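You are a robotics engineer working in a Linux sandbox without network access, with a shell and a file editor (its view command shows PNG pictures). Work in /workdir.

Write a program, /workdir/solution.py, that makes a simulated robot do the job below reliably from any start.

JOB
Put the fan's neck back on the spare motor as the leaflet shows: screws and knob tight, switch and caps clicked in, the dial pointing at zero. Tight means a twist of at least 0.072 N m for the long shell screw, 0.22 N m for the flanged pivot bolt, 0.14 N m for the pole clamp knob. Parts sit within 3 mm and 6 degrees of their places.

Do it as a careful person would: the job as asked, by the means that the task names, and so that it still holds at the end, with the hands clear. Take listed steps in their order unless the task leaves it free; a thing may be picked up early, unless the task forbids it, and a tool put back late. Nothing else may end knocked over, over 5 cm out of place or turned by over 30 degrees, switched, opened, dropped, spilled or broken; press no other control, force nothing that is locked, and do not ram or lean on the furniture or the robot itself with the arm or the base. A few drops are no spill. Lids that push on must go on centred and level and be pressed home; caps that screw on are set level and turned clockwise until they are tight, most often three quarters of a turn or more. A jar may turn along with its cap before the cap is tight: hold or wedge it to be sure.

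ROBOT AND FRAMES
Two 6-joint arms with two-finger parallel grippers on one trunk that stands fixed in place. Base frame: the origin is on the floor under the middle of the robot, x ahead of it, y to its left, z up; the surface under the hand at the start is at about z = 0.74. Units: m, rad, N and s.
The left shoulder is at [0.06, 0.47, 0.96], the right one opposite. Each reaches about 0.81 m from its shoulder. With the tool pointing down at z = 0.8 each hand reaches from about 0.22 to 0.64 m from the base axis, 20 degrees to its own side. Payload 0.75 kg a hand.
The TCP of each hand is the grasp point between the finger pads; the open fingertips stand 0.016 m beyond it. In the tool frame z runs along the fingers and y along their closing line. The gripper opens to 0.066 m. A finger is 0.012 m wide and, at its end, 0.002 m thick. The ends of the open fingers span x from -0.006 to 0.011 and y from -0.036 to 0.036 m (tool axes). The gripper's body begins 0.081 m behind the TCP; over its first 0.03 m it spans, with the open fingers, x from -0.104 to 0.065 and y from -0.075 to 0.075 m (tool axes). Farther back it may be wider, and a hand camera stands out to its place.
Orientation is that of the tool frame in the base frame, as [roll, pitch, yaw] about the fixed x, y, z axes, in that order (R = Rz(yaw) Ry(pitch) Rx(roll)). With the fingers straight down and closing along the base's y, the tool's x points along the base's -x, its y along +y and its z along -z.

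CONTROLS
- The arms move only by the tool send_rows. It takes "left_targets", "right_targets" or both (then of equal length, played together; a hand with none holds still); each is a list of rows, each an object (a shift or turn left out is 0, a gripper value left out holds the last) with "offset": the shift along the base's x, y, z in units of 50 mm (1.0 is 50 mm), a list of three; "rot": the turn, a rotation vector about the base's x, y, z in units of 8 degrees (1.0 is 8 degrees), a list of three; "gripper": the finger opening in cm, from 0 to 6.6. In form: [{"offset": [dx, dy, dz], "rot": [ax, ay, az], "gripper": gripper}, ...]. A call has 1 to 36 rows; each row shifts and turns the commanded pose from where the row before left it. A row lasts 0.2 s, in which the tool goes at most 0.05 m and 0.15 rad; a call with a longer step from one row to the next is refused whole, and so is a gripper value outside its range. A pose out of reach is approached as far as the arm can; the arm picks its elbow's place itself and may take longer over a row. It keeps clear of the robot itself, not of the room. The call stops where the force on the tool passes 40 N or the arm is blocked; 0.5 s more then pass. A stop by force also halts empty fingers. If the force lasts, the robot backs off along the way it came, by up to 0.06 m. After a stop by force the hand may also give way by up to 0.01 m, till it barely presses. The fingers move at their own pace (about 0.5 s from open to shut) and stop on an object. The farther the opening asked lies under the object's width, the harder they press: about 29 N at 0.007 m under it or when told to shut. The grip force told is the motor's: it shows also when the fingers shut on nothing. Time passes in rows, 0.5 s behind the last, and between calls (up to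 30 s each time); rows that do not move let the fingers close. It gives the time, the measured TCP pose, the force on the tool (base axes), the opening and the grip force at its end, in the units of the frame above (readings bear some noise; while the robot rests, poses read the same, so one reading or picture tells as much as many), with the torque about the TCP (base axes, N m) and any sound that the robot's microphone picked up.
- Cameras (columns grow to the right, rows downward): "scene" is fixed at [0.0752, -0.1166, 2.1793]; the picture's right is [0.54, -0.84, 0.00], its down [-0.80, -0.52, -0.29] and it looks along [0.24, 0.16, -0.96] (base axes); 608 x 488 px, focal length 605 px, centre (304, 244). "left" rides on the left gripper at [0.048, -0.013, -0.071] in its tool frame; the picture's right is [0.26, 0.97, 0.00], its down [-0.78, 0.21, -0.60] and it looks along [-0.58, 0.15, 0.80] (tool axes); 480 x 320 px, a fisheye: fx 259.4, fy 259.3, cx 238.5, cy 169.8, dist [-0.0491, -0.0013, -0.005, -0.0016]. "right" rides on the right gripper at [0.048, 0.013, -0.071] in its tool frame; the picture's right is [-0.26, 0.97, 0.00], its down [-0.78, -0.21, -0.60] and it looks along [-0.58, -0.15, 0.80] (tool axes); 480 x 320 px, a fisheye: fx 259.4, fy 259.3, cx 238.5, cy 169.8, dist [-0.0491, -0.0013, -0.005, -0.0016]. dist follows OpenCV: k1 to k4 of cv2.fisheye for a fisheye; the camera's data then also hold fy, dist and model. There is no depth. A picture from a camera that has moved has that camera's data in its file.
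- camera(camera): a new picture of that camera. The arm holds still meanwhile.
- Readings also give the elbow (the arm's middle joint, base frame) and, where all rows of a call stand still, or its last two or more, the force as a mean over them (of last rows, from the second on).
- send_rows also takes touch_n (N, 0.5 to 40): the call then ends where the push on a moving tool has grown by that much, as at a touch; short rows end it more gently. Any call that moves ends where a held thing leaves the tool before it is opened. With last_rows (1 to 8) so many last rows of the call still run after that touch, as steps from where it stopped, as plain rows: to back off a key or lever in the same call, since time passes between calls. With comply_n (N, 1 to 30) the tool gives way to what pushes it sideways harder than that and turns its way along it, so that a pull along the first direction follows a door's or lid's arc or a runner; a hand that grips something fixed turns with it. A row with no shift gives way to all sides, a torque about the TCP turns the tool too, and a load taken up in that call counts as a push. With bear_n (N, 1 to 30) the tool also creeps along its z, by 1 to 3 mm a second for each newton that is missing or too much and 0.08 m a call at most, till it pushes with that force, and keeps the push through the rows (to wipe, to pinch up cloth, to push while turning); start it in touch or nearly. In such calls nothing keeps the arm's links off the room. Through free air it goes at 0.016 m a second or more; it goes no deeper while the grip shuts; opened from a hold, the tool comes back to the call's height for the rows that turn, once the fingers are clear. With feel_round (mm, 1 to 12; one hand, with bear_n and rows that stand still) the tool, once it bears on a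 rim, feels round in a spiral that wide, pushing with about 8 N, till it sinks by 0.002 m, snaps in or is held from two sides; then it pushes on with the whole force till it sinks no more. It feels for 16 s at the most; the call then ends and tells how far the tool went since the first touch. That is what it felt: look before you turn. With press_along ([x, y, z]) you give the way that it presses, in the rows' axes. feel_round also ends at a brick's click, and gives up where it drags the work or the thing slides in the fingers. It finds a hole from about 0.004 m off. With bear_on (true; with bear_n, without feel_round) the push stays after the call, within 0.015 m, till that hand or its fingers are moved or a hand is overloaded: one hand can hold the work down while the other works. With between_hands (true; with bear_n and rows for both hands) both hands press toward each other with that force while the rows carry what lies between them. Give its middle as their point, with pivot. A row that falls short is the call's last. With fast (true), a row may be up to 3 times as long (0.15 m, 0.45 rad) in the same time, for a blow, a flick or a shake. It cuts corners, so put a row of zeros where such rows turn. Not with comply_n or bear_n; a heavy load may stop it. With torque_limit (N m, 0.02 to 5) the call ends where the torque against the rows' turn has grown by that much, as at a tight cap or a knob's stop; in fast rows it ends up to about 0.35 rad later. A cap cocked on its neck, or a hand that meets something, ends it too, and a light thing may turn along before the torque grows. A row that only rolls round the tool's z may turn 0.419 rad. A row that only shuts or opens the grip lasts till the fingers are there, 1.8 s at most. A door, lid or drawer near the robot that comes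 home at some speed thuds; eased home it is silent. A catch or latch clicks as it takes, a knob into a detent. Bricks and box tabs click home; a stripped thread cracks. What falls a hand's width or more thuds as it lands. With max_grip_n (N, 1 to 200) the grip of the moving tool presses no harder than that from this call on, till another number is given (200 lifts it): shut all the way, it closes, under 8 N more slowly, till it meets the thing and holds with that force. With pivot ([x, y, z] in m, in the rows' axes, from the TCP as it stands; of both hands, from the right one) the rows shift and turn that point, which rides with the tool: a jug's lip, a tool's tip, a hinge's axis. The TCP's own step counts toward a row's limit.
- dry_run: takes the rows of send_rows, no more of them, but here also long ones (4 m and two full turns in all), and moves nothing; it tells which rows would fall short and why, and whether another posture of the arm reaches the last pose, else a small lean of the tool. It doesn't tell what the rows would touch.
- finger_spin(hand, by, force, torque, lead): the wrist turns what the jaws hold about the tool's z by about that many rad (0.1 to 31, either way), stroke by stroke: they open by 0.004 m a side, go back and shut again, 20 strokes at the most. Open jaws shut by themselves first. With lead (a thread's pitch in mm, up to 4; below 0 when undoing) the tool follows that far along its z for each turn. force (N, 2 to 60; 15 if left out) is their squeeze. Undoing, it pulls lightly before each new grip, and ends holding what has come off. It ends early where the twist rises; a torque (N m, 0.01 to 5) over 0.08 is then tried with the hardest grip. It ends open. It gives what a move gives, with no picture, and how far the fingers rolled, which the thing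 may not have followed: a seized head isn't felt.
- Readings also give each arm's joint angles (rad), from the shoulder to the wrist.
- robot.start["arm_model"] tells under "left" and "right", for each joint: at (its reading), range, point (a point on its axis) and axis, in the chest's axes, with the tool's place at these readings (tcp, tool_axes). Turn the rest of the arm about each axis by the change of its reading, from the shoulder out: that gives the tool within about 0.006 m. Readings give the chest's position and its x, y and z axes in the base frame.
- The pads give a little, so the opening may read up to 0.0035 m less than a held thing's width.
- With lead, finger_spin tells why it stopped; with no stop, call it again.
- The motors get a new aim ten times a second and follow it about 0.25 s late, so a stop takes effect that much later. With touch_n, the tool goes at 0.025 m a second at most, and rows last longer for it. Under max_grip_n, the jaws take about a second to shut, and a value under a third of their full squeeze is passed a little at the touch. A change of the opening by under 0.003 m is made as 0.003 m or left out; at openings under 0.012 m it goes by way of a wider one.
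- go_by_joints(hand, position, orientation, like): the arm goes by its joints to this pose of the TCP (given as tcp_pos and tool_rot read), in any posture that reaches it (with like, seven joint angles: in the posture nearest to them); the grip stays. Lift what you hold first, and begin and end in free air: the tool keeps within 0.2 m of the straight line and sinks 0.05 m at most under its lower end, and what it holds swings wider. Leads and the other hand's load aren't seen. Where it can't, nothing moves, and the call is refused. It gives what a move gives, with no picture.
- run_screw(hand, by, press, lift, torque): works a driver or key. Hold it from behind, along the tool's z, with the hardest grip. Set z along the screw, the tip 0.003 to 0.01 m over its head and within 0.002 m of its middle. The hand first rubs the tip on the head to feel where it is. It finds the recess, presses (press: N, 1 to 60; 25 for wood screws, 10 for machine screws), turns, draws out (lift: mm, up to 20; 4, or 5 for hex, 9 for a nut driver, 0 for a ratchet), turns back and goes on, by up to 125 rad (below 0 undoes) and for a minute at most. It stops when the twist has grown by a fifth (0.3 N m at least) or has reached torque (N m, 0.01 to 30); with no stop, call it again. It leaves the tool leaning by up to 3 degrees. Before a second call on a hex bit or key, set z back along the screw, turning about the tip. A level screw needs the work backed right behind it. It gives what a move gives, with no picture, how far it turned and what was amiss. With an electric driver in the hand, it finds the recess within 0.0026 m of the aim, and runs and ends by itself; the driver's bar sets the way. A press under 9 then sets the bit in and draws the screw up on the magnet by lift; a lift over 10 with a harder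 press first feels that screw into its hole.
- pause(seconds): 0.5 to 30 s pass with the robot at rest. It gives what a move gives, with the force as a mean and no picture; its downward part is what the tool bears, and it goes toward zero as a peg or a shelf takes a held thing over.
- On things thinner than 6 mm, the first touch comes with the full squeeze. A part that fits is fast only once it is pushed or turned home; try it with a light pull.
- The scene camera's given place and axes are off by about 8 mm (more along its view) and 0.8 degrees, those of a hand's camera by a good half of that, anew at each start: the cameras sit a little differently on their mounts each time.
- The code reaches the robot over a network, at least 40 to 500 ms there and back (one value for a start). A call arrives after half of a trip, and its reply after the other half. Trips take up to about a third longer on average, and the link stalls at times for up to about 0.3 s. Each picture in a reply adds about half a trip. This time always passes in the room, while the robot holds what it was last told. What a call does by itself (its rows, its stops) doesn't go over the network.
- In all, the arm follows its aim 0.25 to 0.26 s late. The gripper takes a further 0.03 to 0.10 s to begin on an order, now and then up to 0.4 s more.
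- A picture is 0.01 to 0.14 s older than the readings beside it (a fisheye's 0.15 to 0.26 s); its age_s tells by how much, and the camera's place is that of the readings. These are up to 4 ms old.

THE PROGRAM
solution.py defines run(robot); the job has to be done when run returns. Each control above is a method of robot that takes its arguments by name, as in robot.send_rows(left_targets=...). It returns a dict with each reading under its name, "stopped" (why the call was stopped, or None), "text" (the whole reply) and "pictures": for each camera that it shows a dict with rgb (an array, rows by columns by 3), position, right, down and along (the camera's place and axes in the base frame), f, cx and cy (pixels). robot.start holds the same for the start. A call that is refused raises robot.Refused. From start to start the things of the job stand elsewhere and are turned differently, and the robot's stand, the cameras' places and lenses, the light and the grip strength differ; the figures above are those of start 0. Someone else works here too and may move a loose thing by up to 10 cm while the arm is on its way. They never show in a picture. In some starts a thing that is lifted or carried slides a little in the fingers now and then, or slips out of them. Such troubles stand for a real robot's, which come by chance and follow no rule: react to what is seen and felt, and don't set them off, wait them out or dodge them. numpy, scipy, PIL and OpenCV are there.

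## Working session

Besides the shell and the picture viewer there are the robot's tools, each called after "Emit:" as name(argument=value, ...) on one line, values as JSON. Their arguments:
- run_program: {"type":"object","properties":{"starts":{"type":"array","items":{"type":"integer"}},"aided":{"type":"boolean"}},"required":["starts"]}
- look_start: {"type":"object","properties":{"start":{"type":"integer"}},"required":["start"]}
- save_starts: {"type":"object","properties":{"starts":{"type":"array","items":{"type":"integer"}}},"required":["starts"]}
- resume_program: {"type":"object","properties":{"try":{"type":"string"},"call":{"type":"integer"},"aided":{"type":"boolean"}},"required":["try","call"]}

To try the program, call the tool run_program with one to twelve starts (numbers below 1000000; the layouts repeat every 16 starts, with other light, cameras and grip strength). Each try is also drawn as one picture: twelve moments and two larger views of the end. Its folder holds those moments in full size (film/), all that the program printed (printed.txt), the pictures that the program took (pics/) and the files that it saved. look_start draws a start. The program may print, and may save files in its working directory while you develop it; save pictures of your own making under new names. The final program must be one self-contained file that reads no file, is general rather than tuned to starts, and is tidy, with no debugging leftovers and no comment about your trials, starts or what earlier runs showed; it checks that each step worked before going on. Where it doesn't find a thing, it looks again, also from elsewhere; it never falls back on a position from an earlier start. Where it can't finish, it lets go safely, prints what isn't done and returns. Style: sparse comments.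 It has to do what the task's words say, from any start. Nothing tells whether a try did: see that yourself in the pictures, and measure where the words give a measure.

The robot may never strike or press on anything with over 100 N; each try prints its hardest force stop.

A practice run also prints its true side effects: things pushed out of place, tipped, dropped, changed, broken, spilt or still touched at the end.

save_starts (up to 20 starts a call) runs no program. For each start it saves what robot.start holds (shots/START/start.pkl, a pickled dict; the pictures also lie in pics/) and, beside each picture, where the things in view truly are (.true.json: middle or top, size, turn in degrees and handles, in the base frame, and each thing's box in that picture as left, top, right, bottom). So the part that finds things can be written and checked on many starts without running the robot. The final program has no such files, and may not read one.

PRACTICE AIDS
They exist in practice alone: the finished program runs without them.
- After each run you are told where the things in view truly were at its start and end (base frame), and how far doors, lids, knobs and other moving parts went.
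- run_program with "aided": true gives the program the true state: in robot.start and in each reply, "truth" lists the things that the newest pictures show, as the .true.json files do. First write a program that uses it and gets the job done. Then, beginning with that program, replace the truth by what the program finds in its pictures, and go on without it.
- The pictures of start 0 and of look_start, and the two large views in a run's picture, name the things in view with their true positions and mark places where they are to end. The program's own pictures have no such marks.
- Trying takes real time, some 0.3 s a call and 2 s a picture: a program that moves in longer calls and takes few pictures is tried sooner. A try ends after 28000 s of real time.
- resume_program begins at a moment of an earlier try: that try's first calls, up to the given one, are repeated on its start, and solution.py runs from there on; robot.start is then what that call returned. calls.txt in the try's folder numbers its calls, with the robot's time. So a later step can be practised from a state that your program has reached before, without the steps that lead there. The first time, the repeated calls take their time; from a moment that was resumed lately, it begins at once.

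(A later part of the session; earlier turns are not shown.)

Emit:
resume_program(try="011_start17", call=483, aided=true)

```text
start 17: the program ran to its end; ended at 800 s after 30 calls; force stops 0; side effects: neck long screw1 is still touched; picture: runs/012_start17/film.png
truly, at the start (base frame, m): toothed tilt ring middle [0.448, -0.105, 0.744], turned -165.0 degrees; lower neck shell middle [0.401, 0.296, 0.757], turned -85.0 degrees; black capacitor middle [0.558, 0.041, 0.755], turned 132.0 degrees; orange terminal block middle [0.471, 0.212, 0.752], turned 23.0 degrees; black pole sleeve middle [0.307, 0.102, 0.756], turned -17.0 degrees; upper neck shell middle [0.347, 0.461, 0.758], turned 145.0 degrees; red fibre washer middle [0.292, -0.098, 0.742], turned -89.0 degrees; rotary speed switch middle [0.479, -0.04, 0.771], turned -48.0 degrees; long shell screw middle [0.555, -0.07, 0.766], turned -90.0 degrees; flanged pivot bolt middle [0.35, -0.188, 0.747], turned -29.0 degrees; grey pivot cap middle [0.451, -0.181, 0.747], turned 92.0 degrees; pointer dial middle [0.366, -0.121, 0.751], turned -176.0 degrees; rubber cord bush middle [0.457, 0.025, 0.749], turned -122.0 degrees; pole clamp knob middle [0.592, -0.212, 0.753], turned -6.0 degrees; yellow cross screwdriver middle [0.519, -0.225, 0.848], turned 83.0 degrees; leaflet middle [0.663, 0.468, 0.873], turned -89.0 degrees
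truly, at the end (base frame, m): toothed tilt ring middle [0.51, 0.13, 0.802], turned -86.0 degrees; lower neck shell middle [0.429, 0.129, 0.803], turned -89.0 degrees; upper neck shell middle [0.409, 0.129, 0.834], turned -89.0 degrees; red fibre washer middle [0.292, -0.098, 0.742], turned -89.0 degrees; long shell screw middle [0.555, -0.07, 0.766], turned -90.0 degrees; flanged pivot bolt middle [0.35, -0.188, 0.747], turned -29.0 degrees; grey pivot cap middle [0.451, -0.181, 0.747], turned 92.0 degrees; pointer dial middle [0.389, -0.066, 0.751], turned -178.0 degrees; rubber cord bush middle [0.457, 0.025, 0.749], turned -122.0 degrees; pole clamp knob middle [0.592, -0.212, 0.753], turned -6.0 degrees; new propeller middle [0.368, -0.616, 0.757], turned -40.0 degrees; yellow cross screwdriver middle [0.519, -0.225, 0.848], turned 83.0 degrees; leaflet middle [0.663, 0.468, 0.873], turned -89.0 degrees; black guard pin middle [0.392, -0.81, 0.876], turned -90.0 degrees
```

```bash
cd /workdir/dev && ls ../runs | tail -2; cut -c1-420 ../runs/012*/log.txt
```

```text
011_start17
012_start17
488 631s refine upper shell n 393 score 0.50 moved -0.5,0.5,1.1 0.3,-0.1,-0.5 est-true 0.2,-0.7,0.8 tilt 0/0 yaw 0/-91.0
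488 631s refine left shell screw n 71 score 0.38 moved 0.1,-0.3,2.2 0.1,0.0,0.0 est-true -0.7,-0.2,2.9 tilt 0/0 yaw 0/-18.0
488 631s [([0.519, -0.225, 0.848], 83.0, 86, {'handles': [[0.519, -0.229, 0.904]]}), ([0.439, 0.166, 0.832], -18.0, 0, {}), ([0.555, -0.07, 0.766], -90.0, 0, {})]
499 643s settled -0.3,-0.2,3.0 rot 0.0,-0.6,0.4 F 5.8,-4.3,-0.7 w 20.0 z 131.3
   s 0.9,-0.7,2.4 Fz4;   s -0.2,0.2,-0.0 Fz1;501 645s STEP spin real 466 cpu 1
502 707s TEXT fingers rolled: 4.573 strokes: 4
502 707s gripped 0.4,3.3,-3.3 rot 0.0,-3.2,171.2 F 1.1,-0.3,0.7 w 65.6 z 125.0
503 707s [([0.438, 0.163, 0.833], 81.0, 1, {})] [([0.409, 0.127, 0.835], -89.0, 1, {})]
504 789s TEXT fingers rolled: 3.386 strokes: 4 stopped: the grip shut on nothing
504 789s gripped 7.9,-0.4,-6.4 rot 2.0,3.1,-172.1 F 5.1,-3.9,2.1 w 0.0 z 121.9
505 789s [([0.555, -0.07, 0.766], -90.0, 0, {})] [([0.409, 0.129, 0.834], -89.0, 0, {})]
506 792s TEXT fingers rolled: 0.0 strokes: 0 stopped: the jaws are shut, and hold nothing
506 792s gripped 8.1,-0.5,-5.4 rot 2.1,3.0,-172.1 F 3.7,-2.4,1.1 w 0.0 z 122.9
507 792s [([0.555, -0.07, 0.766], -90.0, 0, {})] [([0.409, 0.129, 0.834], -89.0, 0, {})]
508 794s TEXT fingers rolled: 0.0 strokes: 0 stopped: the jaws are shut, and hold nothing
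508 794s gripped 7.7,-0.2,-5.9 rot 2.1,3.0,-172.1 F 2.8,-3.2,1.3 w 0.0 z 122.3
509 794s [([0.555, -0.07, 0.766], -90.0, 0, {})] [([0.409, 0.129, 0.834], -89.0, 0, {})]
510 797s TEXT fingers rolled: 0.0 strokes: 0 stopped: the jaws are shut, and hold nothing
510 797s gripped 7.7,-0.2,-5.9 rot 2.1,3.0,-172.1 F 2.5,-2.0,1.8 w 0.0 z 122.3
511 797s [([0.555, -0.07, 0.766], -90.0, 0, {})] [([0.409, 0.129, 0.834], -89.0, 0, {})]
512 800s TEXT fingers rolled: 0.0 strokes: 0 stopped: the jaws are shut, and hold nothing
512 800s gripped 7.6,-0.4,-5.9 rot 2.0,3.0,-172.1 F 2.5,-2.6,1.2 w 0.0 z 122.3
513 800s [([0.555, -0.07, 0.766], -90.0, 0, {})] [([0.409, 0.129, 0.834], -89.0, 0, {})]
513 800s STEP end real 611 cpu 2
```

```bash
cd /workdir; ls; wc -l src/* dev/*.py
```

```text
dev
pics
runs
shots
solution.py
src
start0
v
   266 src/a_geom.py
   155 src/b_shapes.py
   166 src/c_vision.py
   285 src/d_arm.py
    84 src/e_parts.py
   152 src/f_room.py
   137 src/g_hands.py
    62 src/j_job.py
    11 dev/a2.py
     7 dev/a3.py
     9 dev/a4.py
     7 dev/a5.py
     9 dev/a6.py
    18 dev/a7.py
    21 dev/a8.py
    15 dev/aid.py
    39 dev/am.py
    13 dev/am2.py
    12 dev/am3.py
   124 dev/ba.py
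    37 dev/base0.py
    70 dev/col0.py
    17 dev/e1.py
    18 dev/e2.py
    20 dev/e3.py
    36 dev/e4.py
     9 dev/ed.py
    19 dev/fr.py
    73 dev/hooks.py
    22 dev/kin0.py
    13 dev/lg.py
    44 dev/lib.py
    19 dev/m_aided.py
    22 dev/m_e5.py
    12 dev/m_x.py
     5 dev/mk.py
     7 dev/ov.py
     8 dev/q.py
    35 dev/refit.py
    16 dev/s1.py
     5 dev/s2.py
    11 dev/s3.py
    16 dev/s4.py
     9 dev/s5.py
    10 dev/s6.py
    26 dev/sfm.py
    18 dev/t1.py
    30 dev/t2.py
    15 dev/t3.py
    31 dev/tl.py
   118 dev/vis0.py
  2383 total
```

```bash
cd /workdir; cat src/a_geom.py src/b_shapes.py
```

```text
import itertools

import cv2
import numpy as np
from scipy.spatial import ConvexHull

MM = 0.001
DEG = np.pi / 180
TABLE = 0.74
EX, EY, EZ = np.eye(3)


# ---------------------------------------------------------------- poses

def norm(v):
    return float(np.linalg.norm(v))


def unit(v):
    v = np.asarray(v, float)
    return v / (np.linalg.norm(v, axis=-1, keepdims=True) + 1e-12)


def rot(w):
    return cv2.Rodrigues(np.asarray(w, float))[0]


def rotvec(R):
    w = np.array([R[2, 1] - R[1, 2], R[0, 2] - R[2, 0], R[1, 0] - R[0, 1]]) / 2
    s, c = norm(w), (np.trace(R) - 1) / 2
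    if s < 1e-4:
        return w if c > 0 else cv2.Rodrigues(np.ascontiguousarray(R))[0].ravel()
    return w * np.arctan2(s, c) / s


def pose(p=(0, 0, 0), R=None):
    T = np.eye(4)
    T[:3, 3] = p
    if R is not None:
        T[:3, :3] = R
    return T


def shift(x=0.0, y=0.0, z=0.0):
    """A translation given in millimetres."""
    return pose(np.array([x, y, z]) * MM)


def turn(axis, degrees):
    return pose(R=rot(np.asarray(axis) * degrees * DEG))


def inv(T):
    return pose(-T[:3, :3].T @ T[:3, 3], T[:3, :3].T)


def apply(T, points):
    return np.asarray(points) @ T[:3, :3].T + T[:3, 3]


def exp(x):
    return pose(x[:3], rot(x[3:6]))


def log(T):
    return np.r_[T[:3, 3], rotvec(T[:3, :3])]


def about(point, w):
    R = rot(w)
    return pose(point - R @ point, R)


def skew(v):
    return np.array([[0, -v[2], v[1]], [v[2], 0, -v[0]], [-v[1], v[0], 0]])


def adjoint(T):
    R = T[:3, :3]
    A = np.zeros((6, 6))
    A[:3, :3] = A[3:, 3:] = R
    A[:3, 3:] = skew(T[:3, 3]) @ R
    return A


def spread(mm, degrees):
    """Covariance of a pose from standard deviations along and about its axes."""
    return np.diag(np.r_[np.ones(3) * mm * MM, np.ones(3) * degrees * DEG] ** 2)


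def heading(v):
    return np.arctan2(v[1], v[0]) / DEG


def angle(a, b):
    return np.arccos(np.clip(unit(a) @ unit(b), -1, 1)) / DEG


def wrap(degrees, period=360):
    return (degrees + period / 2) % period - period / 2


# ---------------------------------------------------------------- solids (sizes in millimetres)

GRAZE = 0.15 * MM


def line(a, b, step=1.0):
    """Samples of an edge: rows of point and tangent."""
    a, b = np.array(a, float), np.array(b, float)
    n = max(1, round(norm(b - a) / step))
    s = (np.arange(n)[:, None] + 0.5) / n
    return np.hstack([(a + s * (b - a)) * MM, np.tile(unit(b - a), (n, 1))])


def outline(corners, step=1.0):
    return np.vstack([line(a, b, step) for a, b in zip(corners, np.roll(corners, -1, 0))])


def circle(r, z, x=0.0, y=0.0):
    n = max(16, round(2 * np.pi * r))
    a = (np.arange(n) + 0.5) * 2 * np.pi / n
    c, s, o = np.cos(a), np.sin(a), np.zeros(n)
    return np.stack([(x + r * c) * MM, (y + r * s) * MM, o + z * MM, -s, c, o], 1)


def moved(T, edges):
    return np.hstack([apply(T, edges[:, :3]), edges[:, 3:] @ T[:3, :3].T])


def span(planes, origin, rays):
    """Where rays from one origin enter and leave a convex set of planes."""
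    rate = rays @ planes[:, :3].T
    rate[np.abs(rate) < 1e-9] = 1e-9
    t = -(planes[:, :3] @ origin + planes[:, 3]) / rate
    return np.maximum(np.where(rate < 0, t, 0).max(1), 0), np.where(rate > 0, t, 9).min(1)


class Hull:
    def __init__(self, corners, drawn=True):
        self.corners = np.array(corners, float) * MM
        hull = ConvexHull(self.corners)
        self.planes = np.unique(hull.equations.round(7), axis=0)
        edges = [np.zeros((0, 6))]
        for i, j in itertools.product(range(len(hull.simplices)), range(3)):
            k = hull.neighbors[i, j]
            if drawn and k > i and hull.equations[i, :3] @ hull.equations[k, :3] < 0.95:
                edges.append(line(*self.corners[np.delete(hull.simplices[i], j)] / MM))
        self.creases = np.vstack(edges)

    def edges(self, eye):
        return self.creases

    def hit(self, origin, rays):
        near, far = span(self.planes + [0, 0, 0, GRAZE], origin, rays)
        return np.where(near < far, near, np.inf)

    def distance(self, points):
        return (points @ self.planes[:, :3].T + self.planes[:, 3]).max(-1)


def box(x, y, z, drawn=True):
    """Each side is a (from, to) pair, or a width about zero."""
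    sides = [s if isinstance(s, tuple) else (-s / 2, s / 2) for s in (x, y, z)]
    return Hull(list(itertools.product(*sides)), drawn)


class Lathe:
    """A closed (radius, height) profile turned about z; half keeps only the side with that sign of x."""

    CELL = 0.1

    def __init__(self, profile, place=None, half=0, drawn=True):
        P = np.array(profile, float)
        self.place = np.eye(4) if place is None else place
        self.back, self.half, self.drawn = inv(self.place), half, drawn
        r, low, high = P[:, 0].max(), P[:, 1].min(), P[:, 1].max()
        self.bound = box((-r * (half <= 0), r * (half >= 0)), 2 * r, (low, high), False)
        self.corners = apply(self.place, self.bound.corners)
        self.low = low - 1
        solid = np.zeros((int((high - low + 2) / self.CELL), int((r + 1) / self.CELL)), np.uint8)
        cv2.fillPoly(solid, [np.round((P - [0, self.low]) / self.CELL).astype(np.int32)], 1)
        outer, inner = (cv2.distanceTransform(m, cv2.DIST_L2, 5) for m in (1 - solid, solid))
        self.field = (outer - inner + solid) * self.CELL * MM
        creases, bends, walls = [np.zeros((0, 6))], [np.zeros((0, 10))], []
        for a, b, c in zip(np.roll(P, 1, 0), P, np.roll(P, -1, 0)):
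            if b[0] > 0 and angle(b - a, c - b) > 32:
                creases.append(circle(*b))
            elif b[0] > 0:
                ring = circle(*b)
                bends.append(np.hstack([ring, np.tile(np.r_[b - a, c - b], (len(ring), 1))]))
            if abs(c[1] - b[1]) > 0.01 and b[0] + c[0] > 0:
                walls.append(line([b[0], 0, b[1]], [c[0], 0, c[1]]))
        if half:
            creases += [outline([(0, s * p[0], p[1]) for p in P]) for s in (1, -1)]
        self.creases, self.bends, self.walls = np.vstack(creases), np.vstack(bends), np.vstack(walls)

    def edges(self, eye):
        if not self.drawn:
            return np.zeros((0, 6))
        e = apply(self.back, eye)
        r, z, dr, dz = self.walls[:, [0, 2, 3, 5]].T
        cos = (r + dr / dz * (e[2] - z)) / (np.hypot(e[0], e[1]) + 1e-9)
        ok = np.abs(cos) < 0.98
        B = self.bends
        out, up = ((e[:2] - B[:, :2]) * unit(B[:, :2])).sum(1), e[2] - B[:, 2]
        found = [self.creases, B[(B[:, 7] * out - B[:, 6] * up) * (B[:, 9] * out - B[:, 8] * up) < 0, :6]]
        for side in (1, -1):
            a = np.arctan2(e[1], e[0]) + side * np.arccos(cos[ok])
            c, s = np.cos(a), np.sin(a)
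            points = np.stack([r[ok] * c, r[ok] * s, z[ok]], 1)
            normals = np.stack([dz[ok] * c, dz[ok] * s, -dr[ok]], 1)
            found.append(np.hstack([points, unit(np.cross(normals, points - e))]))
        found = np.vstack(found)
        return moved(self.place, found[found[:, 0] * self.half >= 0])

    def inner_distance(self, x, y, z):
        rows, cols = self.field.shape
        u, v = np.sqrt(x * x + y * y) / (self.CELL * MM), (z / MM - self.low) / self.CELL
        i, j = np.clip(v, 0, rows - 1), np.minimum(u, cols - 1)
        beyond = np.sqrt((u - j) ** 2 + (v - i) ** 2) * (self.CELL * MM)
        return self.field[(i + 0.5).astype(np.int32), (j + 0.5).astype(np.int32)] + beyond

    def hit(self, origin, rays):
        origin, rays = apply(self.back, origin), rays @ self.place[:3, :3]
        near, far = span(self.bound.planes + [0, 0, 0, GRAZE], origin, rays)
        depth = np.full(len(rays), np.inf)
        ids = np.flatnonzero(near < far)
        t = near[ids]
        while len(ids):
            d = self.inner_distance(*(origin + rays[ids] * t[:, None]).T)
            inside = d < -GRAZE
            depth[ids[inside]] = t[inside]
            t = t + np.maximum(0.8 * d, 0) + 0.6 * MM
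            on = ~inside & (t < far[ids])
            ids, t = ids[on], t[on]
        return depth

    def distance(self, points):
        p = apply(self.back, points)
        d = self.inner_distance(p[..., 0], p[..., 1], p[..., 2])
        return np.maximum(d, -self.half * p[..., 0]) if self.half else d


def tube(outer, z0, z1, inner=0.0, place=None, drawn=True):
    return Lathe([(inner, z0), (outer, z0), (outer, z1), (inner, z1)], place, drawn=drawn)


class Shape:
    """Solids, and marks: further edges drawn on them."""

    def __init__(self, solids, marks=()):
        self.solids, self.marks = solids, list(marks)
        corners = np.vstack([s.corners for s in solids])
        self.low, self.high = corners.min(0), corners.max(0)
        self.middle = (self.low + self.high) / 2
        self.radius = norm(self.high - self.low) / 2

    def hit(self, origin, rays):
        return np.min([s.hit(origin, rays) for s in self.solids], 0)

    def distance(self, points):
        return np.min([s.distance(points) for s in self.solids], 0)

    def edges(self, eye):
        return np.vstack([s.edges(eye) for s in self.solids] + self.marks)


# ---------------------------------------------------------------- what the things look like

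def lying(z):
    """Lays a lathe's axis along x at height z; its own x then points down."""
    return shift(z=z) @ turn(EY, 90)


def bench_shape():
    plate, seat, lug_top, post_top, cheek, gap = ~9.4, ~55.8, ~57.7, ~79.2, ~71.9, ~19.9
    saddle, side, lug, under = (~-167.4, ~-145.7), ~33.0, ~18.8, ~48.5
    step, mount = ~40.1, ~26.4
    solids = [
        box((~-175.3, step), ~91.0, (0, plate)),
        box((step, ~181.0), (~-71.6, ~87.4), (0, plate)),
        box((~-99.5, ~-44.5), ~59.0, (plate, ~45.4)),
        box(saddle, 2 * gap, (plate, seat), False),
        box(saddle, (gap, side), (plate, cheek)),
        box(saddle, (-side, -gap), (plate, cheek)),
        box((~-13.5, ~13.1), ~30.8, (plate, under)),
        tube(lug, under, lug_top),
        box((~10.0, mount), ~28.0, (under, lug_top), False),
        tube(~7.3, lug_top, post_top, ~3.2),
        box((mount, ~51.5), (~-33.2, ~28.8), (~47.9, ~102.2)),
        Lathe([(0, -82), (40, -82), (58, -60), (64, 0), (68, 72), (0, 72)], shift(108, 0, 66) @ turn(EX, 90), drawn=False),
        tube(22, 60, 90, place=shift(108, 0, 66) @ turn(EX, 90), drawn=False),
        tube(4, 60, 155, place=shift(108, 0, 66) @ turn(EX, 90), drawn=False),
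    ]
    head, apart = ~3.7, ~37.9
    marks = [circle(head, plate + 0.3, x, y) for x in (~-129.6, ~20.5) for y in (-apart, apart)]
    marks += [line((x, -gap, seat), (x, gap, seat)) for x in saddle]
    return Shape(solids, marks)


def stands_shape():
    rack_top, block_top, tray, rail, rails, seat_top = ~26.1, ~70.0, ~5.8, ~6.4, (~-172.0, ~-127.3), ~12.2
    solids = [
        box((~28.2, ~62.1), (~-284.6, ~-154.9), (0, rack_top)),
        box((~-13.7, ~35.9), (~-382.9, ~-333.4), (0, block_top)),
        box((~-183.5, ~-116.2), (~-154.7, ~-95.3), (0, tray)),
        box(rails, (~-140.8, ~-135.6), (tray, rail)),
        box(rails, (~-114.0, ~-108.8), (tray, rail)),
        box((~-139.7, ~-109.6), (~-374.7, ~-344.7), (0, seat_top)),
        box((~-208.4, ~-191.0), (~-319.7, ~-280.2), (0, ~8.8)),
    ]
    row = ~45.2
    marks = [circle(~3.1, rack_top, row, ~-229.7), circle(~3.0, rack_top, row, ~-263.7),
             circle(~4.0, block_top, ~11.1, ~-358.1), circle(~5.5, seat_top, ~-124.6, ~-359.8)]
    return Shape(solids, marks)


def lower_shape():
    rim, floor, outer, inner, top, eye, lobe = ~29.9, ~9.5, ~48.8, ~45.8, ~29.5, ~71.7, ~17.9
    end, pipe, bore, post, under, fence = ~-107.3, ~19.5, ~16.5, ~35.1, ~20.5, ~14.9
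    bowl = Lathe([(0, 0), (~33.2, 0), (~44.4, 12), (outer, 24), (outer, rim), (inner, rim), (44, 20), (~39.1, floor), (0, floor)])
    lip, lip_end = ~13.0, end + 2
    trough = Lathe([(lip, end), (pipe, end), (pipe, -44), (bore, -44), (bore, lip_end), (lip, lip_end)], lying(rim), 1)
    thick, thin, hole, shoulder, post_top = ~5.2, ~4.4, ~2.2, rim, ~33.4
    posts = [Lathe([(hole, floor), (thick, floor), (thick, shoulder), (thin, shoulder), (thin, post_top), (hole, post_top)],
                   shift(y=y)) for y in (-post, post)]
    web = ~12.9
    solids = [bowl, trough, tube(lobe, under, top, ~8.4, shift(eye)), box((46, eye - 12), 2 * web, (under, top), False)]
    marks = [line((47, y, top), (eye - 13, y, top)) for y in (-web, web)]
    wall, square, apart, length, width = ~0.9, ~15.3, ~26.6, ~8.0, ~17.5
    for x, a, b in ((-apart, length, width), (0, square, square), (apart, length, width)):
        for s in (1, -1):
            solids.append(box((x + s * a, x + s * (a + wall)), 2 * b, (floor, fence), False))
            solids.append(box((x - a - wall, x + a + wall), (s * b, s * (b + wall)), (floor, fence), False))
        for w, z in ((0, floor), (0, fence), (wall, fence)):
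            marks.append(outline([(x - a - w, -b - w, z), (x + a + w, -b - w, z), (x + a + w, b + w, z), (x - a - w, b + w, z)]))
    return Shape(solids + posts, marks)


def upper_shape():
    top, hole, end, pipe, post = ~30.3, ~3.9, ~-106.1, ~19.4, ~34.8
    dome = Lathe([(45, 0), (48, 0), (~47.9, 8), (~45.5, 15), (~42.2, 21), (~38.2, 26), (34, ~28.5), (27, top), (hole, top),
                  (hole, 28), (27, 28), (40, 19)])
    trough = Lathe([(13, end), (pipe, end), (pipe, -42), (16, -42), (16, end + 2), (13, end + 2)], lying(0), -1)
    boss, bore, boss_top = ~7.1, ~3.2, ~29.5
    solids = [tube(boss, 22, boss_top, bore, shift(y=y)) for y in (-post, post)]
    solids += [tube(8.3, 22, ~36.4, ~5.7, shift(~31.0)), tube(~7.2, 17, ~31.0, ~3.5, shift(~-79.5))]
    return Shape([dome, trough] + solids)


def switch_shape():
    side, height = ~27.5, ~27.7
    return Shape([box(side, side, (0, height)), tube(1.9, height, 61.5)])


def dial_shape():
    deck = ~12.6
    return Shape([tube(~17.0, 0, deck), box(~32.7, 6.4, (deck, ~22.9))])


def bush_shape():
    neck, hole = ~6.3, ~3.2
    return Shape([tube(~4.9, 0, neck, hole), tube(~8.0, neck, ~17.8, hole)])


def bolt_shape():
    return Shape([tube(2.3, 0, 23.8), tube(10.4, 23.8, 25.3), tube(4.7, 25.3, 29.3)])


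def knob_shape():
    neck, under, top, mean, wave = ~10.8, ~15.7, ~25.7, ~14.9, ~0.7
    a = np.arange(96) * np.pi / 48
    r = mean + wave * np.cos(8 * a)
    marks = [outline(np.stack([r * np.cos(a), r * np.sin(a), 0 * a + z], 1)) for z in (under, top)]
    return Shape([tube(2.4, 0, neck), tube(~5.4, neck, under), tube(13.6, under, top, drawn=False)], marks)


def screw_shape():
    neck, head = 40.0, ~4.4
    return Shape([tube(~2.4, 0, neck), Lathe([(0, neck), (head, neck), (head, 42.9), (3.5, 43.9), (0, 43.9)])])


def ring_shape():
    return Shape([tube(~18.8, 0, ~8.1, ~8.9)])


def washer_shape():
    return Shape([tube(~13.8, 0, ~4.1, ~8.5)])


def cap_shape():
    r = ~17.3
    return Shape([Lathe([(0, 0), (r, 0), (r, ~11.8), (~15.5, 14.0), (0, 14.0)])])


def capacitor_shape():
    return Shape([box(~31.7, ~13.6, (0, ~29.7))])


def terminal_shape():
    return Shape([box(~31.3, ~13.4, (0, ~23.7))])


def sleeve_shape():
    half = ~26.5
    return Shape([tube(~15.9, -half, half, 13.0)])


def finger_shape(side, grow=0.0):
    """One finger in the tool's frame, with the jaws shut."""
    near, far, near_z, far_z, thick = 8.6, -3.4, 15.4, 15.3, 1.8
    tip_y, root_near, root_far, root_in, root_out, root_side = -0.2, 19.7, -9.0, 5.2, 26.0, 20.0
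    blade = [(near, tip_y, near_z), (far, tip_y, far_z), (near, tip_y + thick, near_z), (far, tip_y + thick, far_z),
             (root_near, root_in, -41), (root_far, root_in, -41), (root_side, root_out, -41), (root_far, root_out, -41)]
    knuckle = [(x, y, z) for y in (4.5, 24.5) for x, z in ((-7, -41), (21, -40.5), (27, -45), (30, -53), (27, -66), (-11, -66))]
    solids = []
    for corners in (np.array(blade), np.array(knuckle)):
        corners = np.vstack([corners + np.array(c) * grow for c in itertools.product((-1, 1), repeat=3)]) if grow else corners
        solids.append(Hull(corners * [1, side, 1], drawn=not solids and not grow))
    return Shape(solids)
```

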